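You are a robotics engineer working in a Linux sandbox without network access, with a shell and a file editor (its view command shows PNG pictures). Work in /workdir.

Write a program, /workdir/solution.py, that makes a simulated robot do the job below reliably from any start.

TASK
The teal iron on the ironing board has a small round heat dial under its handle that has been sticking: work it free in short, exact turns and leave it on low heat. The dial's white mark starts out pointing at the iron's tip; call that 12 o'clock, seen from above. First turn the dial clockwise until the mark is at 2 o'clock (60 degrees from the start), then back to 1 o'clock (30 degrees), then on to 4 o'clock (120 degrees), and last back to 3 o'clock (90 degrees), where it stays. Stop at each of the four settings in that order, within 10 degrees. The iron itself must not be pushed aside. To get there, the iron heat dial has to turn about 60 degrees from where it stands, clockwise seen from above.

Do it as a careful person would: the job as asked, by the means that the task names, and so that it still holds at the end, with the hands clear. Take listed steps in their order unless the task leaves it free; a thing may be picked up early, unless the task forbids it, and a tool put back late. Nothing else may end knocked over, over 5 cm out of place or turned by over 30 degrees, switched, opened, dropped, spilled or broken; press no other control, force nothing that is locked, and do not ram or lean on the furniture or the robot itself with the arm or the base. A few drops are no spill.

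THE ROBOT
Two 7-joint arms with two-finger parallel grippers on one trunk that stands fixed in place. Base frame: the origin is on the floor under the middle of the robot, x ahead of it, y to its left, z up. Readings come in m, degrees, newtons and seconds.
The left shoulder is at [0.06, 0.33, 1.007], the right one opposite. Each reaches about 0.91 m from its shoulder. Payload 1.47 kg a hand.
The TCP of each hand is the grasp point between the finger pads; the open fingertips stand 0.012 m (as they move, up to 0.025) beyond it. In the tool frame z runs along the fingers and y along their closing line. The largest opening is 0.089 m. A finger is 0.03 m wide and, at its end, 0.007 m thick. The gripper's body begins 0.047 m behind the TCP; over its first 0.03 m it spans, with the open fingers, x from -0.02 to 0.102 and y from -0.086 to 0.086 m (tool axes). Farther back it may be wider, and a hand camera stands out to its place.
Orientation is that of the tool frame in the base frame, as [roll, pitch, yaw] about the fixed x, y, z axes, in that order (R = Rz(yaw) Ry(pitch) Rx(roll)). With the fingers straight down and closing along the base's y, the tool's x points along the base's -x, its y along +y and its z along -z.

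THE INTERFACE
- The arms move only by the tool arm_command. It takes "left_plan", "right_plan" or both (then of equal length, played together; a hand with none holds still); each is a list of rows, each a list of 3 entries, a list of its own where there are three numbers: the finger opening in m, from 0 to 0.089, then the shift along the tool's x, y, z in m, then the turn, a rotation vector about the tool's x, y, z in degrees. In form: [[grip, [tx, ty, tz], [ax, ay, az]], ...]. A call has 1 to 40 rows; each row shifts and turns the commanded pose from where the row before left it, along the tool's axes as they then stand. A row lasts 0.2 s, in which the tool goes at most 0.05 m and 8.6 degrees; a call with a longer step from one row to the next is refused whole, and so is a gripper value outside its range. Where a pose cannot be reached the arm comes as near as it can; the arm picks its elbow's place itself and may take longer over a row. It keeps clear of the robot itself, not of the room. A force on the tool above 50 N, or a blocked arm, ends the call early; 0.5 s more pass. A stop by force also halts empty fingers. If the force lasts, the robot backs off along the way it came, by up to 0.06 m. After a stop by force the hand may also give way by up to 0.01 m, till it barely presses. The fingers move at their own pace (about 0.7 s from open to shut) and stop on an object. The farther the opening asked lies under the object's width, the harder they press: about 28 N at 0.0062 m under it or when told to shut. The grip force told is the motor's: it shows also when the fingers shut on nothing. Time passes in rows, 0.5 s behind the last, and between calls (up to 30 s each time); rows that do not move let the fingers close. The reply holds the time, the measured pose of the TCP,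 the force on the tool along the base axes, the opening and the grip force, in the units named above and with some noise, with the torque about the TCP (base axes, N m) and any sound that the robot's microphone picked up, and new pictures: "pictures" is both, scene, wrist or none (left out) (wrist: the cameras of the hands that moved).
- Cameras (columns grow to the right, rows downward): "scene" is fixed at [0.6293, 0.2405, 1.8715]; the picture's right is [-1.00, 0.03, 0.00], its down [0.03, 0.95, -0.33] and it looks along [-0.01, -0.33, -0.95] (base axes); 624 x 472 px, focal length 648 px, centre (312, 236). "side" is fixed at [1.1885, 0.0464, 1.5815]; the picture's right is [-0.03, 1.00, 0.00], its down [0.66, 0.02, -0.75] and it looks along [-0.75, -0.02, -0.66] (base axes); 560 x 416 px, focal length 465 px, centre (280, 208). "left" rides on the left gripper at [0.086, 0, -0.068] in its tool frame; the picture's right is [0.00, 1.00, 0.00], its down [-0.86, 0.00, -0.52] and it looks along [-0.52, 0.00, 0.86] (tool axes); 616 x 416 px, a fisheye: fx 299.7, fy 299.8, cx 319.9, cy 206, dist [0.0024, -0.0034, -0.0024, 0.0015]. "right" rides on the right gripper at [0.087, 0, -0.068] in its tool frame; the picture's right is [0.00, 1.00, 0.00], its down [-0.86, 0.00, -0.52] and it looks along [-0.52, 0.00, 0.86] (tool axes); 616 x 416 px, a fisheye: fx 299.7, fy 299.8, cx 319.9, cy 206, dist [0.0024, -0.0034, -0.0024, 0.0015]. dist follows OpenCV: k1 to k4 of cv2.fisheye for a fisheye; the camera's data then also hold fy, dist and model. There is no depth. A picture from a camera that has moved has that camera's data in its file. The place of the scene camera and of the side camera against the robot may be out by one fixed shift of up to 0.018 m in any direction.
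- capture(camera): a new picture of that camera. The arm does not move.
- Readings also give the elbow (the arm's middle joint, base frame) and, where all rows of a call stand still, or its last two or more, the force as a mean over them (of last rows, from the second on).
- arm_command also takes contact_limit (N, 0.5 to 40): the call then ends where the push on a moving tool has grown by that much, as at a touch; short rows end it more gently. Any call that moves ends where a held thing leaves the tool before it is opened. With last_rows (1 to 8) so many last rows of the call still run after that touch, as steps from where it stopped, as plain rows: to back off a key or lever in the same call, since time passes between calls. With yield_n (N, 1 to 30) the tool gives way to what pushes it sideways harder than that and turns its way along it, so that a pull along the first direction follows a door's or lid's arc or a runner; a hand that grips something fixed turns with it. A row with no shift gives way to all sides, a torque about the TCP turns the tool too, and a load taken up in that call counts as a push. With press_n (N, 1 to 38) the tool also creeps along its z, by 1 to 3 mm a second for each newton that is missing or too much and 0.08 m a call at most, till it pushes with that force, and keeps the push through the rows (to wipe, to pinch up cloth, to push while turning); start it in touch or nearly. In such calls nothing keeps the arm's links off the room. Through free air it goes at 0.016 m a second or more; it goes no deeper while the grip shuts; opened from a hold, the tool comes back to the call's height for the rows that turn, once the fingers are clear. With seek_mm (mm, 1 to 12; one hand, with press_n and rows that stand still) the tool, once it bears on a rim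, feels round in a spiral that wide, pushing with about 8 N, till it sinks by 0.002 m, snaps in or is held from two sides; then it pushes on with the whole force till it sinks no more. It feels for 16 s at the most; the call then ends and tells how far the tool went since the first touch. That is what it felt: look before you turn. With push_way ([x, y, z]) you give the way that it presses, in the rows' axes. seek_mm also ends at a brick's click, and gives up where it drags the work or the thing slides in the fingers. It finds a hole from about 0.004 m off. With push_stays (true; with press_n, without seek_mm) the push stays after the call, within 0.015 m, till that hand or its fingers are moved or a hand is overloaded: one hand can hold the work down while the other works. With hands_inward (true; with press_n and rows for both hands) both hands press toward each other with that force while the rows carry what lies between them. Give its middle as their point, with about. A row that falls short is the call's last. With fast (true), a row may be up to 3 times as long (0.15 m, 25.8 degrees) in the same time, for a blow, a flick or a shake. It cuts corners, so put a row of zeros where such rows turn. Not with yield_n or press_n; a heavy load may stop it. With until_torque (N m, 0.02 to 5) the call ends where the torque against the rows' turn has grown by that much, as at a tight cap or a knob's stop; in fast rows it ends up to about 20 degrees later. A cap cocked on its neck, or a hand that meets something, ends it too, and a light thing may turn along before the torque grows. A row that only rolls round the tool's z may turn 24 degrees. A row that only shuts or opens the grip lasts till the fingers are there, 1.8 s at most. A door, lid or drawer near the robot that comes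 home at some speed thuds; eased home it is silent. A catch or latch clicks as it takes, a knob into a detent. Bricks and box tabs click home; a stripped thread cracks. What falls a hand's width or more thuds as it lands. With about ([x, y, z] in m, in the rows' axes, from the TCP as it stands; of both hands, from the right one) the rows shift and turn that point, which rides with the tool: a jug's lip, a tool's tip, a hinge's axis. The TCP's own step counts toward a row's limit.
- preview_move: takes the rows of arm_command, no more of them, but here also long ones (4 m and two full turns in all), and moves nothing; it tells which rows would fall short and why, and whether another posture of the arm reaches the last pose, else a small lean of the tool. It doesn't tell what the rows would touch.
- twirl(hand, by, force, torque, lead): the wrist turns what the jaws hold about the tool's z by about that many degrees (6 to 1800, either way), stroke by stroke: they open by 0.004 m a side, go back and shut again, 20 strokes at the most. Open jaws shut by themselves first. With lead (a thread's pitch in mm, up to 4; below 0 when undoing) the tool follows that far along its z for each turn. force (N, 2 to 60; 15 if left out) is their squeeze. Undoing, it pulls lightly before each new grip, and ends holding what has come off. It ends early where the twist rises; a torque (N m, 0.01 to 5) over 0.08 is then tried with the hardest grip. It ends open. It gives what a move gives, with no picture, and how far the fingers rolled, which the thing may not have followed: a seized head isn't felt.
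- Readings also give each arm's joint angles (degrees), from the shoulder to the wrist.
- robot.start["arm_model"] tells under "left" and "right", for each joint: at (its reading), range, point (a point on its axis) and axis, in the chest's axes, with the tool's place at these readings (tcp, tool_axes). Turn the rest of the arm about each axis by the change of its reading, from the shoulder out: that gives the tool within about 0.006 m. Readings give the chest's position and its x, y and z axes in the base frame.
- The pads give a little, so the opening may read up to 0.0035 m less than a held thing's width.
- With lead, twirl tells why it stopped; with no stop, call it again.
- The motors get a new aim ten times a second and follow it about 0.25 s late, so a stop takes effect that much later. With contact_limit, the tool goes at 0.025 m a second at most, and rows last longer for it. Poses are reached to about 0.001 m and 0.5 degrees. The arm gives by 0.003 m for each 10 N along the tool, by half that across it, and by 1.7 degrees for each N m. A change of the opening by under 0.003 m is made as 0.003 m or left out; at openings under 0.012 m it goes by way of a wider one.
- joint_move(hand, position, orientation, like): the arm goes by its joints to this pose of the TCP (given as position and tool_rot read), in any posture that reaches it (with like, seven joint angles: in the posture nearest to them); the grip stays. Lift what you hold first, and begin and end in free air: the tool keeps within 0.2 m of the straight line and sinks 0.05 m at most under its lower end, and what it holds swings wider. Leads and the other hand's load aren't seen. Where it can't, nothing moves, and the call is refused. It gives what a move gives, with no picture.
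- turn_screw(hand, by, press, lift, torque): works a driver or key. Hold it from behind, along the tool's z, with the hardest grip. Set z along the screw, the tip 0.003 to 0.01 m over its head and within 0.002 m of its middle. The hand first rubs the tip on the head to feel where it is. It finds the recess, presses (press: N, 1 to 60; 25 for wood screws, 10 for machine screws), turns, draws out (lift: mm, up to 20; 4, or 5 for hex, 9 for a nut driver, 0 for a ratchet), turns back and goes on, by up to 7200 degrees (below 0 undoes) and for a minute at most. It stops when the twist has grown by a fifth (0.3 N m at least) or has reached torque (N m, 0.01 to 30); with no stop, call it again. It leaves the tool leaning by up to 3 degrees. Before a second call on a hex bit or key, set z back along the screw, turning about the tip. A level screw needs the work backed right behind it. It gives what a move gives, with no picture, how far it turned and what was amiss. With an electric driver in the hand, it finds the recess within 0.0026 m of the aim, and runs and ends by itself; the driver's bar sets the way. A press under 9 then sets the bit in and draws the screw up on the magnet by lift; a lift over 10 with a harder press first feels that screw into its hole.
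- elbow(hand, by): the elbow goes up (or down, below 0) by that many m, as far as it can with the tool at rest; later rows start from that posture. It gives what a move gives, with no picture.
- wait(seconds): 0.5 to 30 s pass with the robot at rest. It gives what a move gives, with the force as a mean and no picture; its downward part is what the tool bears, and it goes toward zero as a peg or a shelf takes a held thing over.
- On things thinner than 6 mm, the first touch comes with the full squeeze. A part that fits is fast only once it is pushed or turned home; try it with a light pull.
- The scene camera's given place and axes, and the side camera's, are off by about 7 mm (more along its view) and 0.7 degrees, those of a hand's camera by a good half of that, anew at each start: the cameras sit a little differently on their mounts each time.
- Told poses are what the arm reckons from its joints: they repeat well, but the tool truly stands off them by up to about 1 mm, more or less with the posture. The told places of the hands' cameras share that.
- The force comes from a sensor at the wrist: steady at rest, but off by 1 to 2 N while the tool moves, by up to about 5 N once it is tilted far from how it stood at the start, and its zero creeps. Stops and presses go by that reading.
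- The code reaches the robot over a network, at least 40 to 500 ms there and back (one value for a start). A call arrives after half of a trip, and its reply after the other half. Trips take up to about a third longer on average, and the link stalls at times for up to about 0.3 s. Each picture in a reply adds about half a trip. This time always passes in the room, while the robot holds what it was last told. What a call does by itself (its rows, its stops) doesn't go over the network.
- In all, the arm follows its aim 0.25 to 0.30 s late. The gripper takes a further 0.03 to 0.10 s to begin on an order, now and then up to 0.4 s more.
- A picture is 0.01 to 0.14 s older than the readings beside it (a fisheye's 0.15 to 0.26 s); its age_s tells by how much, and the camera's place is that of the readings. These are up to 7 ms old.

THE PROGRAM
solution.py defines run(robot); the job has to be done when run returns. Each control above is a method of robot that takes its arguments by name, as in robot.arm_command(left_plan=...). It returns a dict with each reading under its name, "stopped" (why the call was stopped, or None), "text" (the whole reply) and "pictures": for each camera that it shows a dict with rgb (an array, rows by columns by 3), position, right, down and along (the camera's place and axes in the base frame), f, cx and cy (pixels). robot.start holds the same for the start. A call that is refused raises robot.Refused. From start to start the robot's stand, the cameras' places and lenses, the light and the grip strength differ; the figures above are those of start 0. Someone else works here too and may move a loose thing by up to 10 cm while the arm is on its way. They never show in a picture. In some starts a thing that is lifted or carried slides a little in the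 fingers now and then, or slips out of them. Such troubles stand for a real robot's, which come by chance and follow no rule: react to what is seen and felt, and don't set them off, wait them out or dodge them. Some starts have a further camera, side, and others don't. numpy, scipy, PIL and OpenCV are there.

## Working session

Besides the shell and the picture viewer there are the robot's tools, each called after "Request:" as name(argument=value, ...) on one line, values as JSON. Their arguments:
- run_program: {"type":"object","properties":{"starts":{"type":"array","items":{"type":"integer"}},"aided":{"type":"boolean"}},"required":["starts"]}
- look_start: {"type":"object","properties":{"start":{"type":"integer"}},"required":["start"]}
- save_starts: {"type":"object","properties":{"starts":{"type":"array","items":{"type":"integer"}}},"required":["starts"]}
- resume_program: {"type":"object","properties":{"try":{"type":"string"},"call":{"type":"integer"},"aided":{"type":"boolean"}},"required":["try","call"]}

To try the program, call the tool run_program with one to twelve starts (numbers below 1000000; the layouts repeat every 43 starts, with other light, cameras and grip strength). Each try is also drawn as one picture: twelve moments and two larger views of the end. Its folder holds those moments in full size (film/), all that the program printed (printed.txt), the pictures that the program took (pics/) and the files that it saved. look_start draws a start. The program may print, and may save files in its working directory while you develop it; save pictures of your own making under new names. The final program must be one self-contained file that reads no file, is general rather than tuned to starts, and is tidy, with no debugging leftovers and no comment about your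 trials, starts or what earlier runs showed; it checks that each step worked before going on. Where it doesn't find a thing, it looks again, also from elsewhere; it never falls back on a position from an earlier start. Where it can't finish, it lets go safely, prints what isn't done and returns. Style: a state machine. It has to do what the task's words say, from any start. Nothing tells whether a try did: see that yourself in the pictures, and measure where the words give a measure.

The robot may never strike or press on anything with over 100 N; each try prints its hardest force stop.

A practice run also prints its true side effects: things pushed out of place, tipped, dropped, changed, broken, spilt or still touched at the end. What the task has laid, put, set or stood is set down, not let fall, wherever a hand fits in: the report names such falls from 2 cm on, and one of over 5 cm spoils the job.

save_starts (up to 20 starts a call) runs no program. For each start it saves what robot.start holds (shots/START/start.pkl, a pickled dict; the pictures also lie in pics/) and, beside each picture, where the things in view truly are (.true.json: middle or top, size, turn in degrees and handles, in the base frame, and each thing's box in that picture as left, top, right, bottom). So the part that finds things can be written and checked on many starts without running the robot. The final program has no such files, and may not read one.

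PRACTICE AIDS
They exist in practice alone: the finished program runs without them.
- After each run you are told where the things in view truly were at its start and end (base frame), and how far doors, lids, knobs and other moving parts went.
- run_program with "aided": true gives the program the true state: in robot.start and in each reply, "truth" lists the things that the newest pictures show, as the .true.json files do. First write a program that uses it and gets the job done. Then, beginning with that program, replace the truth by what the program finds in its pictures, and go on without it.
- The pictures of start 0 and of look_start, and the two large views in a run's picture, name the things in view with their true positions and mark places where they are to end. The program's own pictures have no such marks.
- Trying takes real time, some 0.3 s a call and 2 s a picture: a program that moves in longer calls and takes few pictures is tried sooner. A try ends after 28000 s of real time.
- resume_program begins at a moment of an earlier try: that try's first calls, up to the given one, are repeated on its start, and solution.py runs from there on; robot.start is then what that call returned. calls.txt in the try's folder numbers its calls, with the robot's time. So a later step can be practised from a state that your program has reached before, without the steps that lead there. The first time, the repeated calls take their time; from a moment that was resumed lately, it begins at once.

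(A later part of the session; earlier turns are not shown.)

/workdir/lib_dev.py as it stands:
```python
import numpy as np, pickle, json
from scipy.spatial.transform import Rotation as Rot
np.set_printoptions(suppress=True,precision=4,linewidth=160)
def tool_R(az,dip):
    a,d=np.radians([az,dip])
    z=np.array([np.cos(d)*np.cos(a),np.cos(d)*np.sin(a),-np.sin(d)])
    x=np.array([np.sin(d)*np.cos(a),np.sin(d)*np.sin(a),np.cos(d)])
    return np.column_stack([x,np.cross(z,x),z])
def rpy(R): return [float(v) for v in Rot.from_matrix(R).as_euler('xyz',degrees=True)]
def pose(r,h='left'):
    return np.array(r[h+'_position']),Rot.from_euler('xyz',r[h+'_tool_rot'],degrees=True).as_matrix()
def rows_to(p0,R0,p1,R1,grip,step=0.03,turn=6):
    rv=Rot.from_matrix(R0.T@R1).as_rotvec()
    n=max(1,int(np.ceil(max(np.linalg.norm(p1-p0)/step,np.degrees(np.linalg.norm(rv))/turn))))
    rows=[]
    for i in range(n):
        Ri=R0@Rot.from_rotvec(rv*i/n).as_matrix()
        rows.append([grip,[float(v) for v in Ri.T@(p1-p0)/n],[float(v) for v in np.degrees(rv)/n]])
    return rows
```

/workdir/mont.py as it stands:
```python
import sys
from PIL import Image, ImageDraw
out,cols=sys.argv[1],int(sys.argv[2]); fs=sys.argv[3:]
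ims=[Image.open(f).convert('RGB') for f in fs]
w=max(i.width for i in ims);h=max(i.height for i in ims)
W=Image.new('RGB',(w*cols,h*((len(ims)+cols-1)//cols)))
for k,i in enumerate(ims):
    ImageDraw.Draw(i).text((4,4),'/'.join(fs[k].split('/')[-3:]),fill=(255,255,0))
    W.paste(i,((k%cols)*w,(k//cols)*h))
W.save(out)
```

```bash
cd /workdir; cat lib_dev.py > solution.py; cat >> solution.py <<'E'
UP=np.array([0,0,1.])
def run(robot):
    s=robot.start
    T={t['name']:t for t in s['truth']}
    c=np.array(T['iron heat dial']['centre'])
    pics=[]
    R=tool_R(-45,30); p=c-0.18*R[:,2]+[0,0,0.05]
    r=robot.joint_move(hand='left',position=[float(v) for v in p],orientation=rpy(R))
    def send(rows,tag,pic='none',**k):
        nonlocal r
        r=robot.arm_command(left_plan=rows,pictures=pic,**k)
        p,R=pose(r)
        tr={t['name']:t for t in r.get('truth',[])}
        print(tag,'rel',R.T@(c-p),'z',p[2],'az %.1f'%np.degrees(np.arctan2(R[1,2],R[0,2])),'F',r['left_ft_force'],r['left_moment'],r['left_finger_gap'],r['left_grip_force'],r['left_joint angles'],r['stopped'],tr.get('iron heat dial',{}).get('now'),tr.get('iron heat dial',{}).get('centre'))
        r['tag']=tag
        pics.append(r)
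    def go(p,R,grip,tag,pic='none',step=0.03,**k):
        p0,R0=pose(r)
        send(rows_to(p0,R0,p,R,grip,step=step)+[[grip,[0,0,0],[0,0,0]]]*2,tag,pic,**k)
    def at(az,back,z,dip=4):
        R=tool_R(az,dip); p=c-back*R[:,2]; p[2]=z
        return p,R
    def swing(deg,grip,tag,piv,pic='none',**k):
        p,R=pose(r); n=int(np.ceil(abs(deg)/3))
        send([[grip,[0,0,0],[float(v) for v in R.T@UP*deg/n]]]*n+[[grip,[0,0,0],[0,0,0]]]*2,tag,pic,about=[float(v) for v in R.T@(piv-p)],**k)
    # fingers over the board at several openings
    R=tool_R(-45,30); p=c-0.30*np.array([0.707,-0.707,0]); p[2]=1.02
    for g in (0.089,0.06,0.04,0.02,0.0):
        go(p,R,g,'fingers','wrist')
    go(*at(-45,0.10,0.958),0.054,'front','wrist')
    go(*at(-45,0.05,0.958),0.054,'near','wrist')
    go(*at(-45,0.014,0.958),0.054,'in','wrist',contact_limit=3)
    go(*at(-45,0.014,0.945),0.054,'down','none',step=0.001,contact_limit=2)
    go(*at(-45,0.014,0.957),0.054,'mid')
    go(*at(-45,0.014,0.968),0.054,'up','none',step=0.001,contact_limit=2)
    go(*at(-45,0.014,0.956),0.054,'mid')
    swing(35,0.054,'swing+',c,'both',contact_limit=2)
    go(*at(-45,0.014,0.956),0.054,'mid')
    swing(-35,0.054,'swing-',c,'both',contact_limit=2)
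    go(*at(-45,0.014,0.956),0.054,'mid')
    go(*at(-45,0.10,0.958),0.054,'front','wrist')
    pickle.dump(pics,open('views.pkl','wb'))
E
```

```text
(no output)
```

Request:
run_program(starts=[0,1], aided=true)

```text
start 0: the program ran to its end; ended at 32 s after 18 calls; force stops 0; side effects: board is still touched; iron is still touched; linen cloth is still touched; picture: runs/004_start0/film.png
truly, at the start (base frame, m): iron heat dial middle [0.829, 0.041, 0.939], turned to 0.0 degrees (shut 0.0, open 270.0); iron middle [0.818, 0.03, 0.936], turned 45.0 degrees; linen cloth middle [0.367, 0.482, 0.88], its own corners [[0.392, 0.245, 0.88], [0.594, 0.444, 0.88], [0.344, 0.707, 0.88], [0.142, 0.509, 0.88]], 100% lying open
truly, at the end (base frame, m): iron heat dial middle [0.805, 0.042, 0.962], turned to 0.0 degrees (shut 0.0, open 270.0); iron middle [0.795, 0.032, 0.959], turned 43.0 degrees
truly, parts that move: iron heat dial turns from 0 (shut) to 270 (open) degrees: 0 at the start, 0 to 0.8 on the way, 0 at the end
02  0.0157] z 0.9581 az -45.2 F [-0.2, -0.3, -0.6] [-0.14, -0.1, 0.02] 0.0535 0.1 [1.5, 48.4, 18.8, 77.7, 124.7, 35.8, -148.5] None 0.0 [0.829, 0.041, 0.939]
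down rel [-0.0139 -0.0003  0.0149] z 0.9538 az -45.2 F [-0.7, -0.5, 0.9] [-0.13, -0.09, 0.04] 0.0535 0.1 [1.7, 48.9, 18.7, 77.5, 124.9, 36.0, -149.0] stopped in row 8 (left hand): the force on the tool changed by as much as was asked; the commanded pose now lies on the row's line, as far along as the tool got 0.0 [0.829, 0.041, 0.939]
mid rel [-0.0167 -0.0002  0.0155] z 0.9568 az -44.6 F [-0.2, 0.2, -0.5] [-0.13, -0.09, -0.04] 0.0535 0.1 [2.0, 48.2, 18.6, 77.5, 125.0, 34.6, -148.5] None 0.0 [0.829, 0.041, 0.939]
up rel [-0.0184  0.0001  0.0155] z 0.9585 az -44.6 F [-0.3, 0.1, -1.8] [-0.13, -0.14, -0.01] 0.0535 0.0 [2.1, 48.1, 18.6, 77.5, 125.0, 34.6, -148.4] stopped in row 5 (left hand): the force on the tool changed by as much as was asked; the commanded pose now lies on the row's line, as far along as the tool got 0.0 [0.829, 0.041, 0.939]
mid rel [-0.016   0.0001  0.0154] z 0.956 az -45.2 F [-0.2, -0.4, -0.6] [-0.14, -0.11, 0.02] 0.0535 0.0 [1.8, 48.6, 18.6, 77.4, 124.3, 35.5, -147.9] None 0.0 [0.829, 0.041, 0.939]
swing+ rel [-0.0217  0.008   0.0195] z 0.9624 az -43.8 F [-0.8, 0.9, -12.0] [0.06, -0.04, -0.07] 0.0532 0.1 [-26.2, 91.1, 97.4, 77.4, 55.6, -13.6, -150.0] stopped in row 2 (left hand): the arm was blocked (forearm on something outside); the commanded pose is now the measured one 0.0 [0.829, 0.048, 0.942]
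mid rel [-0.0219 -0.0004  0.0145] z 0.9617 az -45.2 F [-0.8, 0.1, -11.4] [0.08, -0.07, 0.04] 0.0535 0.1 [-25.9, 90.9, 96.4, 77.2, 56.0, -11.1, -149.0] None 0.0 [0.825, 0.04, 0.942]
swing- rel [-0.0146 -0.0045  0.0121] z 0.9543 az -46.0 F [0.0, 0.4, 0.3] [-0.13, -0.15, 0.03] 0.0535 0.0 [-25.5, 90.3, 95.2, 75.4, 63.4, -9.1, -154.7] stopped in row 2 (left hand): the force on the tool changed by as much as was asked; the commanded pose now lies on the row's line, as far along as the tool got 0.0 [0.823, 0.037, 0.94]
mid rel [-0.0193 -0.0003  0.0159] z 0.9593 az -44.9 F [-0.7, -1.3, -2.0] [-0.14, -0.12, -0.01] 0.054 0.3 [-25.6, 91.0, 97.2, 75.6, 62.7, -11.7, -155.8] None 0.8 [0.823, 0.037, 0.94]
front rel [-0.0464 -0.0044  0.0332] z 0.9867 az -45.5 F [0.0, 0.5, -9.6] [0.07, 0.07, 0.0] 0.0535 0.1 [-29.1, 92.1, 101.4, 81.8, 60.2, -15.3, -157.0] stopped in row 3 (left hand): the arm was blocked (forearm on something outside); the commanded pose is now the measured one -0.0 [0.808, 0.044, 0.966]

start 1: the program ran to its end; ended at 38 s after 18 calls; force stops 0; side effects: none; picture: runs/004_start1/film.png
truly, at the start (base frame, m): iron heat dial middle [0.758, 0.112, 0.939], turned to 0.0 degrees (shut 0.0, open 270.0); iron middle [0.748, 0.101, 0.936], turned 45.0 degrees
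truly, at the end (base frame, m): iron heat dial middle [0.76, 0.112, 0.94], turned to 0.0 degrees (shut 0.0, open 270.0); iron middle [0.749, 0.102, 0.936], turned 43.0 degrees
truly, parts that move: iron heat dial turns from 0 (shut) to 270 (open) degrees: 0 at the start, 0 to 0 on the way, 0 at the end
04, 0.02] 0.0543 0.0 [4.5, 27.1, 0.5, 111.0, 128.7, 55.7, -148.5] None 0.0 [0.758, 0.112, 0.939]
in rel [-0.0176 -0.0001  0.0156] z 0.9577 az -45.2 F [0.2, -0.2, -0.4] [0.06, 0.03, 0.02] 0.0543 0.1 [6.7, 31.4, 1.2, 104.0, 129.8, 52.2, -147.7] stopped in row 4 (left hand): the force on the tool changed by as much as was asked; the commanded pose now lies on the row's line, as far along as the tool got 0.0 [0.758, 0.111, 0.939]
down rel [-0.0127 -0.0003  0.0153] z 0.9528 az -45.2 F [0.5, -0.3, 1.3] [0.05, 0.01, -0.01] 0.0543 0.0 [6.6, 32.0, 1.2, 103.9, 130.1, 52.5, -148.2] stopped in row 8 (left hand): the force on the tool changed by as much as was asked; the commanded pose now lies on the row's line, as far along as the tool got 0.0 [0.758, 0.111, 0.939]
mid rel [-0.017  -0.0004  0.0156] z 0.957 az -44.7 F [0.3, -0.3, 0.3] [0.04, 0.03, -0.01] 0.0543 0.0 [6.7, 31.5, 1.3, 104.3, 131.0, 52.5, -148.7] None 0.0 [0.758, 0.111, 0.939]
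up rel [-0.0177 -0.      0.0154] z 0.9577 az -44.7 F [0.3, 0.0, -1.1] [0.06, 0.0, -0.04] 0.0543 0.1 [6.7, 31.4, 1.2, 104.3, 131.0, 52.5, -148.7] stopped in row 4 (left hand): the force on the tool changed by as much as was asked; the commanded pose now lies on the row's line, as far along as the tool got 0.0 [0.758, 0.111, 0.939]
mid rel [-0.0153 -0.0004  0.0154] z 0.9554 az -45.2 F [0.4, -0.4, 0.4] [0.05, 0.04, -0.01] 0.0543 0.0 [6.7, 31.7, 1.1, 104.0, 130.0, 52.3, -148.0] None 0.0 [0.758, 0.111, 0.939]
swing+ rel [-0.0162  0.0011  0.0144] z 0.9562 az -19.4 F [0.4, -0.2, 0.6] [0.03, 0.09, 0.0] 0.0543 0.1 [19.2, 27.9, -2.8, 108.1, 175.8, 41.9, -175.4] None 0.0 [0.758, 0.111, 0.939]
mid rel [-0.0158 -0.0004  0.0155] z 0.9559 az -45.3 F [0.5, -0.4, 0.3] [0.04, 0.02, -0.01] 0.0543 0.1 [9.3, 31.6, -2.0, 104.1, 130.3, 53.4, -146.8] None 0.0 [0.758, 0.111, 0.939]
swing- rel [-0.016   0.0003  0.0155] z 0.9561 az -75.9 F [0.0, -0.4, 0.1] [0.02, 0.0, 0.0] 0.0543 0.0 [1.6, 48.8, -5.1, 77.8, 97.0, 79.7, -126.4] stopped in row 13 (left hand): the force on the tool changed by as much as was asked; the commanded pose now lies on the row's line, as far along as the tool got 0.0 [0.76, 0.112, 0.94]
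mid rel [-0.0165 -0.0009  0.0154] z 0.9565 az -45.2 F [0.5, -0.5, 0.3] [0.03, 0.02, -0.01] 0.0543 0.1 [7.9, 31.6, -0.4, 104.2, 130.7, 53.3, -148.0] None 0.0 [0.76, 0.112, 0.94]
front rel [-0.0121 -0.0006  0.1008] z 0.9579 az -45.0 F [0.4, -0.4, 0.4] [0.04, 0.03, -0.01] 0.0543 0.0 [3.0, 21.4, -2.7, 120.3, 126.8, 61.0, -149.2] None 0.0 [0.76, 0.112, 0.94]
```

```bash
cd /workdir; cut -c1-330 runs/004_start0/printed.txt | head -9;  python3 mont.py pics/a.png 3 runs/004_start1/pics/0{02,04,06,08,09,14,16}_left.png runs/004_start1/pics/0{14,16}_scene.png
```

```text
fingers rel [ 0.0785 -0.0003  0.3007] z 1.0208 az -44.9 F [-0.2, -0.6, -0.2] [-0.03, -0.07, 0.04] 0.0887 0.0 [-17.6, -2.5, 15.2, 127.7, 84.5, 40.3, -110.7] None 0.0 [0.829, 0.041, 0.939]
fingers rel [ 0.0797 -0.0001  0.3007] z 1.0198 az -45.0 F [-0.5, -0.5, -0.5] [-0.07, -0.12, 0.06] 0.06 0.0 [-17.7, -2.3, 15.1, 127.7, 84.5, 40.4, -110.9] None 0.0 [0.829, 0.041, 0.939]
fingers rel [0.0793 0.0014 0.3001] z 1.0199 az -44.9 F [-0.6, -0.6, -0.4] [-0.05, -0.11, 0.08] 0.04 0.1 [-17.7, -2.1, 15.1, 127.5, 84.5, 40.3, -110.9] None 0.0 [0.829, 0.041, 0.939]
fingers rel [ 0.0792 -0.0011  0.3002] z 1.02 az -45.0 F [-0.4, -0.7, -0.5] [-0.05, -0.11, 0.06] 0.02 0.1 [-17.6, -2.4, 15.2, 127.7, 84.6, 40.3, -110.9] None 0.0 [0.829, 0.041, 0.939]
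fingers rel [0.0793 0.0012 0.3001] z 1.0198 az -44.9 F [-0.3, -0.5, -0.3] [-0.05, -0.09, 0.04] 0.0 22.6 [-17.7, -2.1, 15.1, 127.5, 84.5, 40.3, -110.9] None 0.0 [0.829, 0.041, 0.939]
front rel [-0.0102 -0.0015  0.1017] z 0.9568 az -45.1 F [-0.2, -0.3, -0.1] [-0.08, -0.05, 0.01] 0.0535 0.0 [-7.5, 35.1, 19.9, 100.0, 126.7, 44.4, -152.9] None 0.0 [0.829, 0.041, 0.939]
near rel [-0.015   0.0002  0.0506] z 0.9578 az -45.1 F [-0.1, 0.0, -0.6] [-0.14, -0.09, -0.02] 0.0535 0.0 [-2.2, 42.6, 19.4, 87.3, 125.7, 38.8, -150.5] None 0.0 [0.829, 0.041, 0.939]
in rel [-0.0181  0.0002  0.0157] z 0.9581 az -45.2 F [-0.2, -0.3, -0.6] [-0.14, -0.1, 0.02] 0.0535 0.1 [1.5, 48.4, 18.8, 77.7, 124.7, 35.8, -148.5] None 0.0 [0.829, 0.041, 0.939]
down rel [-0.0139 -0.0003  0.0149] z 0.9538 az -45.2 F [-0.7, -0.5, 0.9] [-0.13, -0.09, 0.04] 0.0535 0.1 [1.7, 48.9, 18.7, 77.5, 124.9, 36.0, -149.0] stopped in row 8 (left hand): the force on the tool changed by as much as was asked; the commanded pose now lies on the row's line, as far along as the tool got 0.0 [0.829, 0.041, Traceback (most recent call last):
  File "/workdir/mont.py", line 4, in <module>
    ims=[Image.open(f).convert('RGB') for f in fs]
         ~~~~~~~~~~^^^
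    fp = builtins.open(filename, "rb")
FileNotFoundError: [Errno 2] No such file or directory: 'runs/004_start1/pics/008_left.png'
```

View /workdir/pics/a.png

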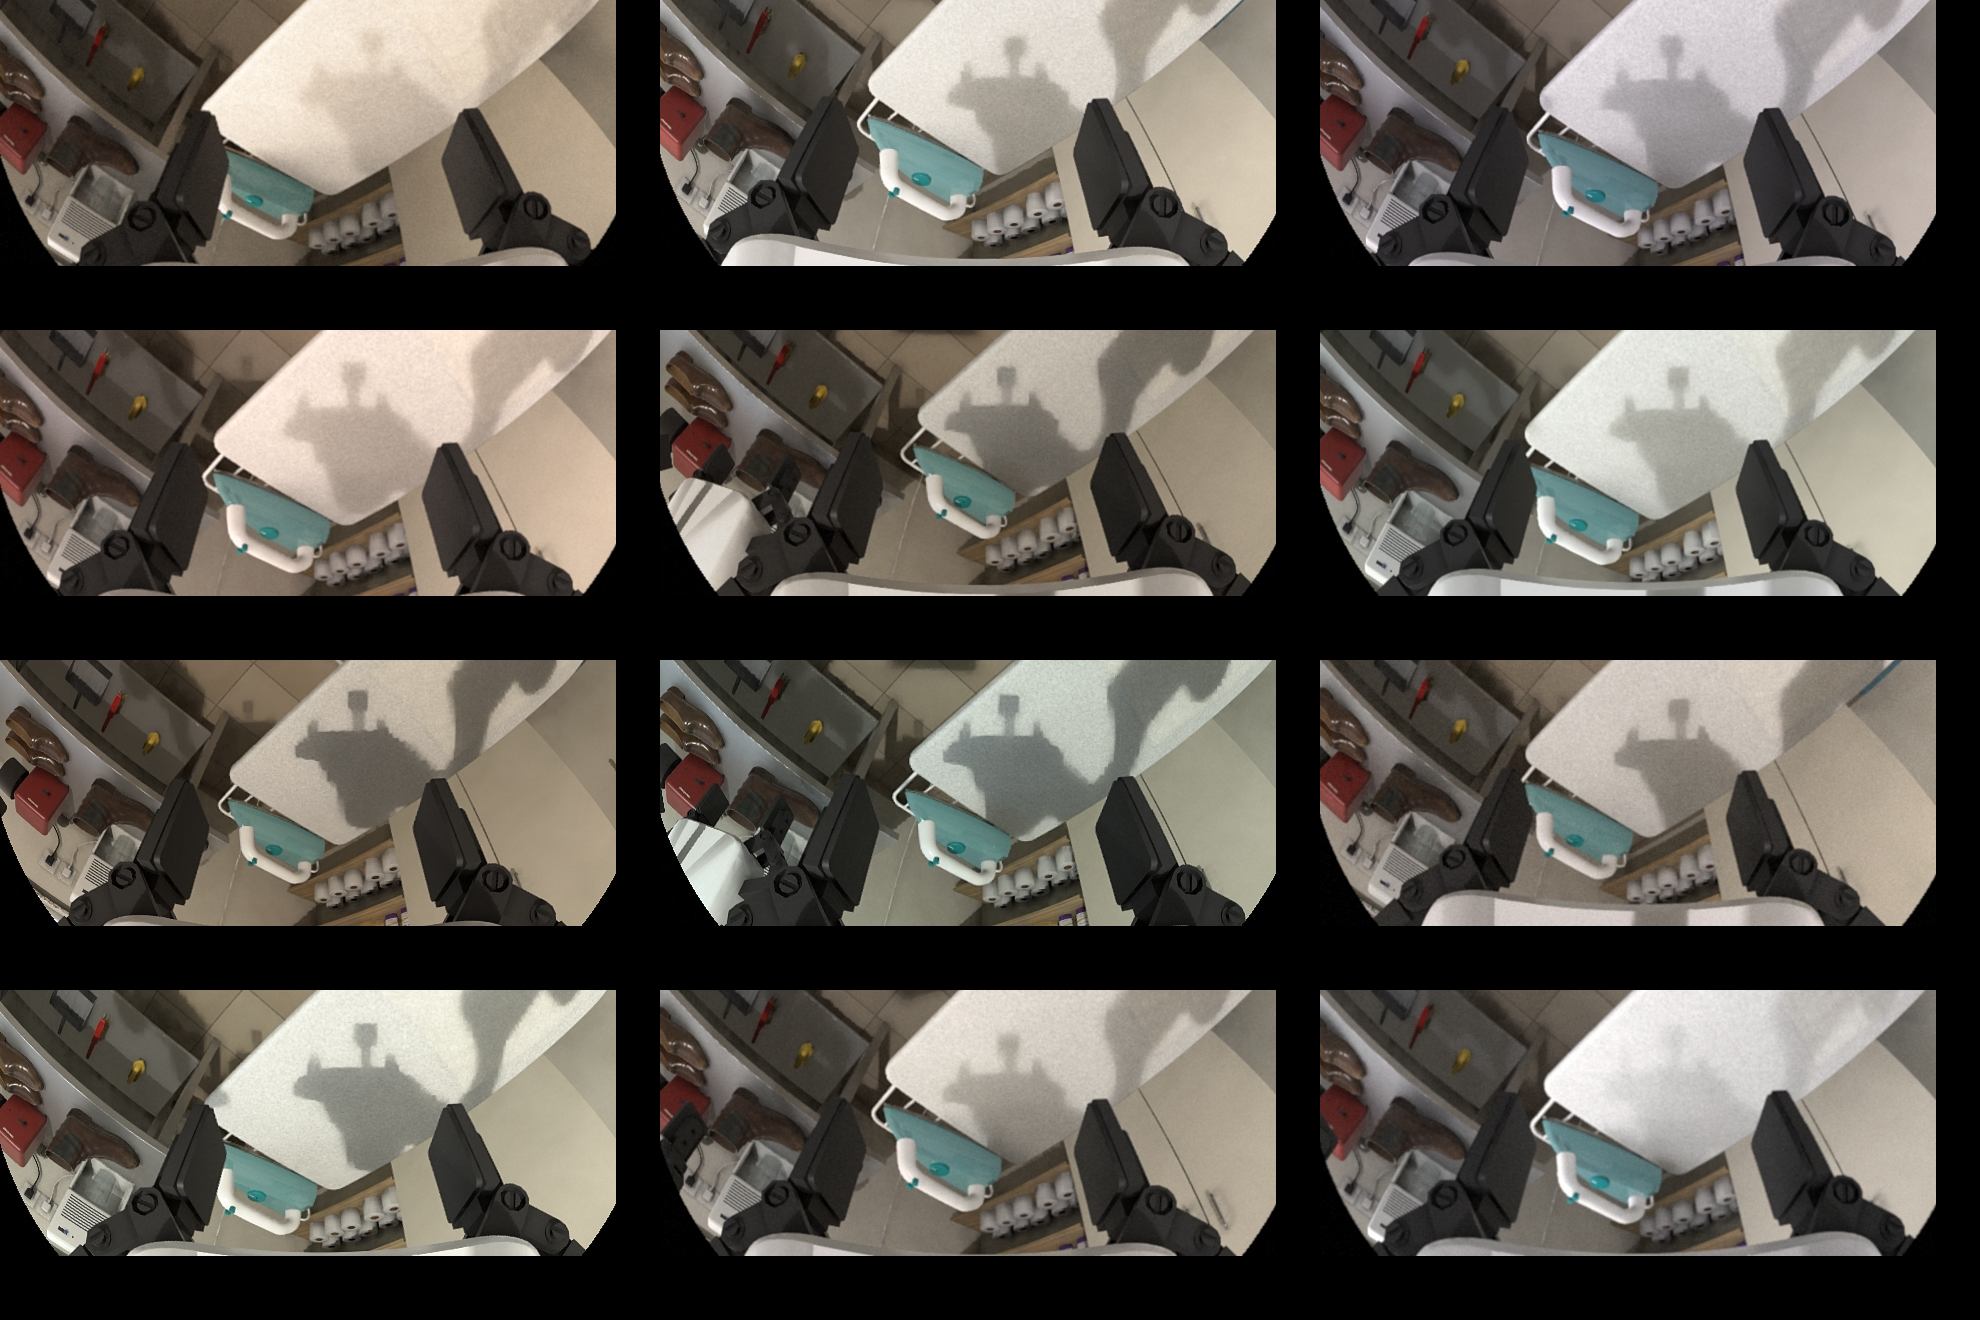

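View /workdir/runs/004_start0/film.png

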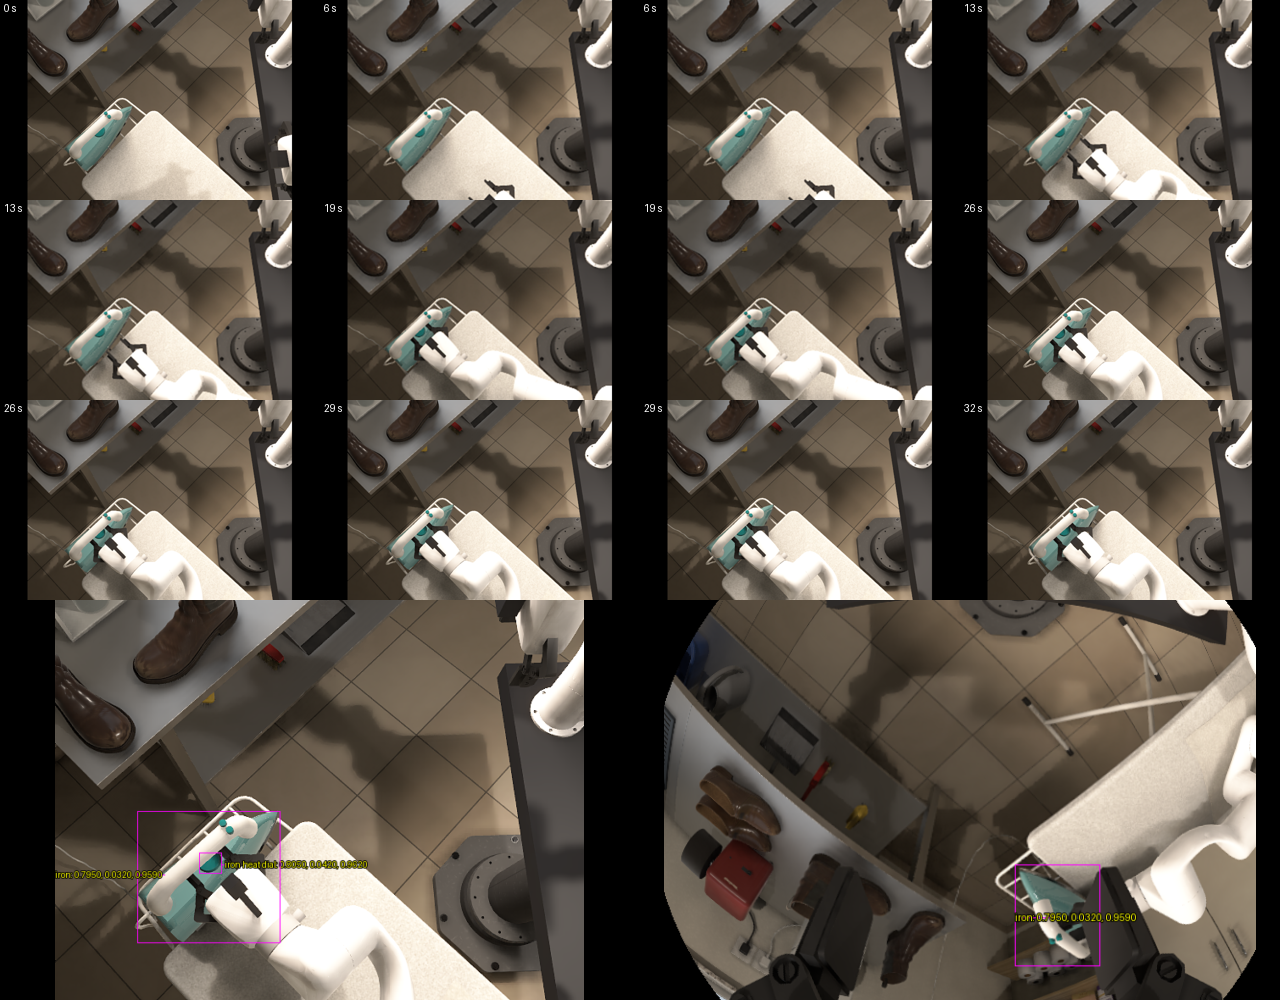

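```bash
cd /workdir; ls runs/004_start1/pics/*.png | xargs -n1 basename | tr '\n' ' ';  python3 mont.py pics/c.png 3 runs/004_start1/pics/0{02,04,06,07,09,14,16}_left.png runs/004_start1/pics/0{14,16}_scene.png
```

```text
000_left.png 000_right.png 000_scene.png 000_side.png 002_left.png 004_left.png 005_left.png 006_left.png 007_left.png 009_left.png 010_left.png 011_left.png 018_left.png 018_scene.png 020_left.png 020_scene.png 022_left.png Traceback (most recent call last):
  File "/workdir/mont.py", line 4, in <module>
    ims=[Image.open(f).convert('RGB') for f in fs]
         ~~~~~~~~~~^^^
    fp = builtins.open(filename, "rb")
FileNotFoundError: [Errno 2] No such file or directory: 'runs/004_start1/pics/014_left.png'
```

```bash
cd /workdir; python3 mont.py pics/c.png 3 runs/004_start1/pics/0{02,05,07,10,11,18,20}_left.png runs/004_start1/pics/0{18,20}_scene.png
```

```text
(no output)
```

View /workdir/pics/c.png

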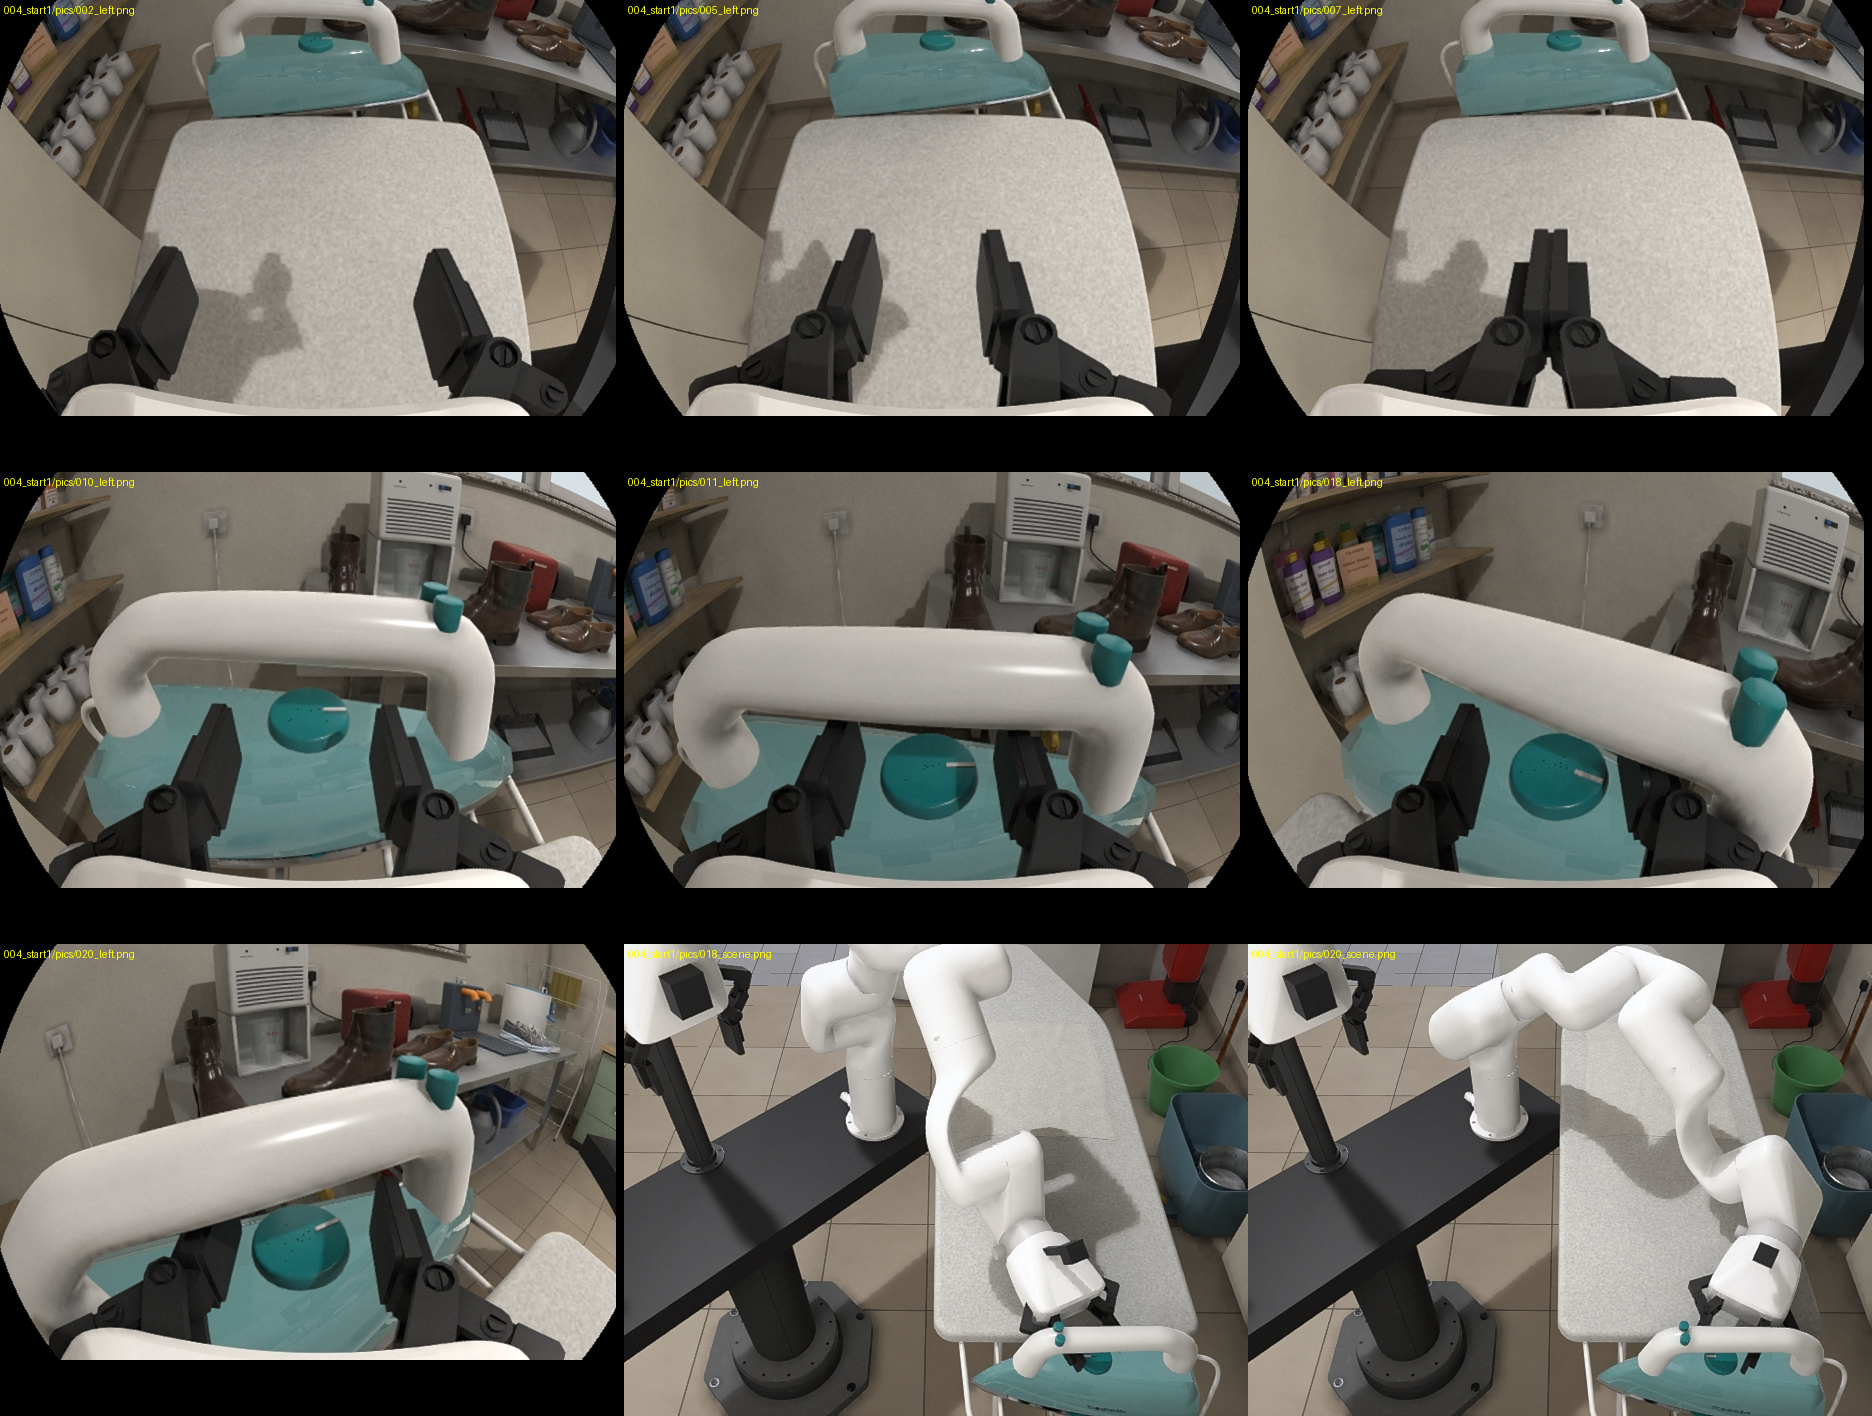

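```bash
cd /workdir; cat lib_dev.py > solution.py; cat >> solution.py <<'E'
UP=np.array([0,0,1.])
DIP=2
def run(robot):
    s=robot.start
    T={t['name']:t for t in s['truth']}
    c=np.array(T['iron heat dial']['centre'])
    pics=[]
    R=tool_R(-45,30); p=c-0.25*np.array([0.707,-0.707,0]); p[2]=1.06
    r=robot.joint_move(hand='left',position=[float(v) for v in p],orientation=rpy(R),like=[10,10,-15,120,90,45,-110])
    cmd=(p,R)
    def send(rows,tag,pic='none',**k):
        nonlocal r
        r=robot.arm_command(left_plan=rows,pictures=pic,**k)
        r['tag']=tag
        pics.append(r)
    def log():
        p,R=pose(r)
        tr={t['name']:t for t in r.get('truth',[])}
        print('%-7s'%r['tag'],'t %.1f'%r['clock'],'err',((p-cmd[0])*1000).round(1),np.degrees(Rot.from_matrix(R@cmd[1].T).as_rotvec()).round(1),'z',p[2],'F',r['left_ft_force'],r['left_moment'],r['left_finger_gap'],r['left_grip_force'],np.round(r['left_joint angles']).astype(int),(r['stopped'] or '')[:60],tr.get('iron heat dial',{}).get('now'),tr.get('iron heat dial',{}).get('centre'),tr.get('iron',{}).get('yaw'))
    def go(p,R,grip,tag,pic='none',step=0.03,**k):
        nonlocal cmd
        send(rows_to(*cmd,p,R,grip,step=step)+[[grip,[0,0,0],[0,0,0]]]*2,tag,pic,**k)
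        cmd=pose(r) if r['stopped'] else (p,R)
        log()
    def at(az,back,z,dip=DIP):
        R=tool_R(az,dip); p=c-back*R[:,2]; p[2]=z
        return p,R
    def swing(deg,grip,tag,piv,pic='none',**k):
        nonlocal cmd
        p,R=cmd; n=int(np.ceil(abs(deg)/3))
        send([[grip,[0,0,0],[float(v) for v in R.T@UP*deg/n]]]*n+[[grip,[0,0,0],[0,0,0]]]*3,tag,pic,about=[float(v) for v in R.T@(piv-p)],**k)
        Q=Rot.from_rotvec(UP*np.radians(deg)).as_matrix()
        cmd=pose(r) if r['stopped'] else (piv+Q@(p-piv),Q@R)
        log()
    p=c-0.25*np.array([0.707,-0.707,0]); p[2]=1.02
    for g in (0.089,0.05):
        go(p,R,g,'fingers','wrist')
    O=0.049;G=0.034
    go(*at(-45,0.15,1.0,20),O,'far','wrist')
    go(*at(-45,0.10,0.956),O,'front','wrist')
    go(*at(-45,0.05,0.956),O,'near','wrist')
    go(*at(-45,0.014,0.956),O,'in','wrist',contact_limit=2)
    go(*at(-45,0.014,0.968),O,'up','none',step=0.0007,contact_limit=1.5)
    go(*at(-45,0.014,0.956),O,'mid')
    go(*at(-45,0.014,0.945),O,'down','none',step=0.0007,contact_limit=1.5)
    z=r['left_position'][2]+0.0018
    go(*at(-45,0.014,z),O,'mid')
    pv=robot.preview_move(left_plan=[[O,[0,0,0],[float(v) for v in cmd[1].T@UP*3]]]*12,about=[0,0,0.014]); print(pv)
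    az=-45; dial=0
    for start,stops in [(-45,[15]),(-32,[45]),(-47,[60,30,45]),(-32,[75]),(-32,[105]),(-47,[120,90])]:
        if start!=az: swing(start-az,O,'back',c,'wrist',contact_limit=2); az=start
        go(*cmd,G,'grip','wrist')
        for t in stops:
            swing(dial-t,G,'to%d'%t,c,'wrist'); az+=dial-t; dial=t
        go(*cmd,O,'open','wrist')
    swing(-45-az,O,'back',c,'wrist',contact_limit=2)
    go(*at(-45,0.06,z),O,'out','wrist')
    go(*at(-45,0.15,1.0,20),O,'far','wrist')
    pickle.dump(pics,open('views.pkl','wb'))
E
```

```text
(no output)
```

Request:
run_program(starts=[0], aided=true)

```text
start 0: the program ran to its end; ended at 87 s after 41 calls; force stops 0; side effects: none; picture: runs/005_start0/film.png
truly, at the start (base frame, m): iron heat dial middle [0.829, 0.041, 0.939], turned to 0.0 degrees (shut 0.0, open 270.0); iron middle [0.818, 0.03, 0.936], turned 45.0 degrees; linen cloth middle [0.367, 0.482, 0.88], its own corners [[0.392, 0.245, 0.88], [0.594, 0.444, 0.88], [0.344, 0.707, 0.88], [0.142, 0.509, 0.88]], 100% lying open
truly, at the end (base frame, m): iron heat dial middle [0.829, 0.041, 0.939], turned to 89.9 degrees (shut 0.0, open 270.0); iron middle [0.819, 0.03, 0.936], turned 45.0 degrees
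truly, parts that move: iron heat dial turns from 0 (shut) to 270 (open) degrees: 0 at the start, 0 to 118 on the way, 89.9 at the end
] [-0.06, -0.02, -0.04] 0.04 27.0 [  12   56   -7   67  114   62 -126]  74.8 [0.829, 0.041, 0.939] 45.0
open    t 59.0 err [ 0.1  0.1 -0.1] [-0.1 -0.2 -0.4] z 0.955 F [-0.1, -0.2, -0.4] [-0.11, -0.05, -0.01] 0.0495 0.0 [  12   56   -7   67  114   62 -127]  74.8 [0.829, 0.041, 0.939] 45.0
back    t 62.3 err [0.6 0.4 0.2] [-0.1 -0.2 -0.2] z 0.9553 F [-0.4, -0.4, -0.5] [-0.12, -0.11, 0.05] 0.0495 0.0 [  21   45   -4   82  156   38 -158]  74.8 [0.829, 0.041, 0.939] 45.0
grip    t 64.4 err [ 0.5 -0.2  0.1] [-0.1 -0.2 -0.2] z 0.9552 F [-0.7, -0.9, -0.2] [-0.09, -0.07, 0.07] 0.0405 27.1 [  21   45   -4   82  156   38 -158]  74.2 [0.829, 0.041, 0.939] 45.0
to105   t 67.7 err [ 0.3 -0.4  0.3] [-0.   0.3 -0.4] z 0.9554 F [-2.8, -1.6, 0.1] [-0.08, 0.04, 0.03] 0.0405 27.4 [  12   56   -6   67  113   62 -126]  104.4 [0.829, 0.041, 0.939] 45.0
open    t 69.3 err [ 0.4  0.3 -0. ] [-0.   0.  -0.2] z 0.9551 F [-0.4, -0.2, -0.5] [-0.13, -0.06, 0.03] 0.0488 0.0 [  12   56   -6   67  113   62 -127]  104.7 [0.829, 0.041, 0.939] 45.0
back    t 71.6 err [ 0.3  0.6 -0.6] [-0.3 -0.1 -0.4] z 0.9545 F [-0.3, -0.2, -0.4] [-0.12, -0.08, 0.02] 0.0488 0.1 [  15   48   -3   79  131   48 -141]  104.7 [0.829, 0.041, 0.939] 45.0
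grip    t 73.7 err [ 0.  -0.1 -0.4] [-0.3 -0.1  0. ] z 0.9547 F [-3.4, 0.3, -0.4] [-0.13, -0.07, -0.06] 0.04 27.2 [  15   48   -3   79  131   48 -141]  103.0 [0.829, 0.04, 0.939] 45.0
to120   t 76.0 err [ 0.1 -0.2 -0.5] [-0.   0.2 -0.1] z 0.9546 F [-4.6, 0.4, 0.1] [-0.14, 0.18, 0.06] 0.04 27.1 [  12   56   -5   68  113   61 -127]  118.0 [0.829, 0.04, 0.939] 45.0
to90    t 79.4 err [ 0.5  0.2 -0.3] [ 0.  -0.3 -0.2] z 0.9548 F [-1.4, -1.0, -0.9] [-0.17, -0.11, 0.0] 0.04 26.9 [  20   45   -3   82  156   38 -160]  88.2 [0.829, 0.041, 0.939] 45.0
open    t 80.9 err [ 0.6  0.4 -0.2] [ 0.  -0.3 -0.1] z 0.9549 F [-0.5, -0.2, -0.6] [-0.12, -0.11, 0.02] 0.0495 0.1 [  20   45   -3   82  156   38 -160]  89.9 [0.829, 0.041, 0.939] 45.0
back    t 83.2 err [ 0.4  0.3 -0.5] [-0.1 -0.1  0.1] z 0.9546 F [-0.6, -0.2, -0.6] [-0.15, -0.1, 0.04] 0.0495 0.1 [  15   47   -2   80  134   46 -144]  89.9 [0.829, 0.041, 0.939] 45.0
out     t 84.8 err [ 0.4  0.4 -0.2] [-0.1 -0.1  0.1] z 0.9549 F [-0.8, -0.1, -0.3] [-0.11, -0.07, 0.05] 0.0495 0.1 [  13   40   -2   92  134   51 -147]  89.9 [0.829, 0.041, 0.939] 45.0
far     t 86.7 err [ 0.5  0.4 -0.5] [-0.  -0.1 -0. ] z 0.9995 F [-0.4, -0.2, -0.4] [-0.09, -0.1, 0.02] 0.0495 0.1 [  14   21   -5  105  108   36 -124]  89.9 [0.829, 0.041, 0.939] 45.0
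```

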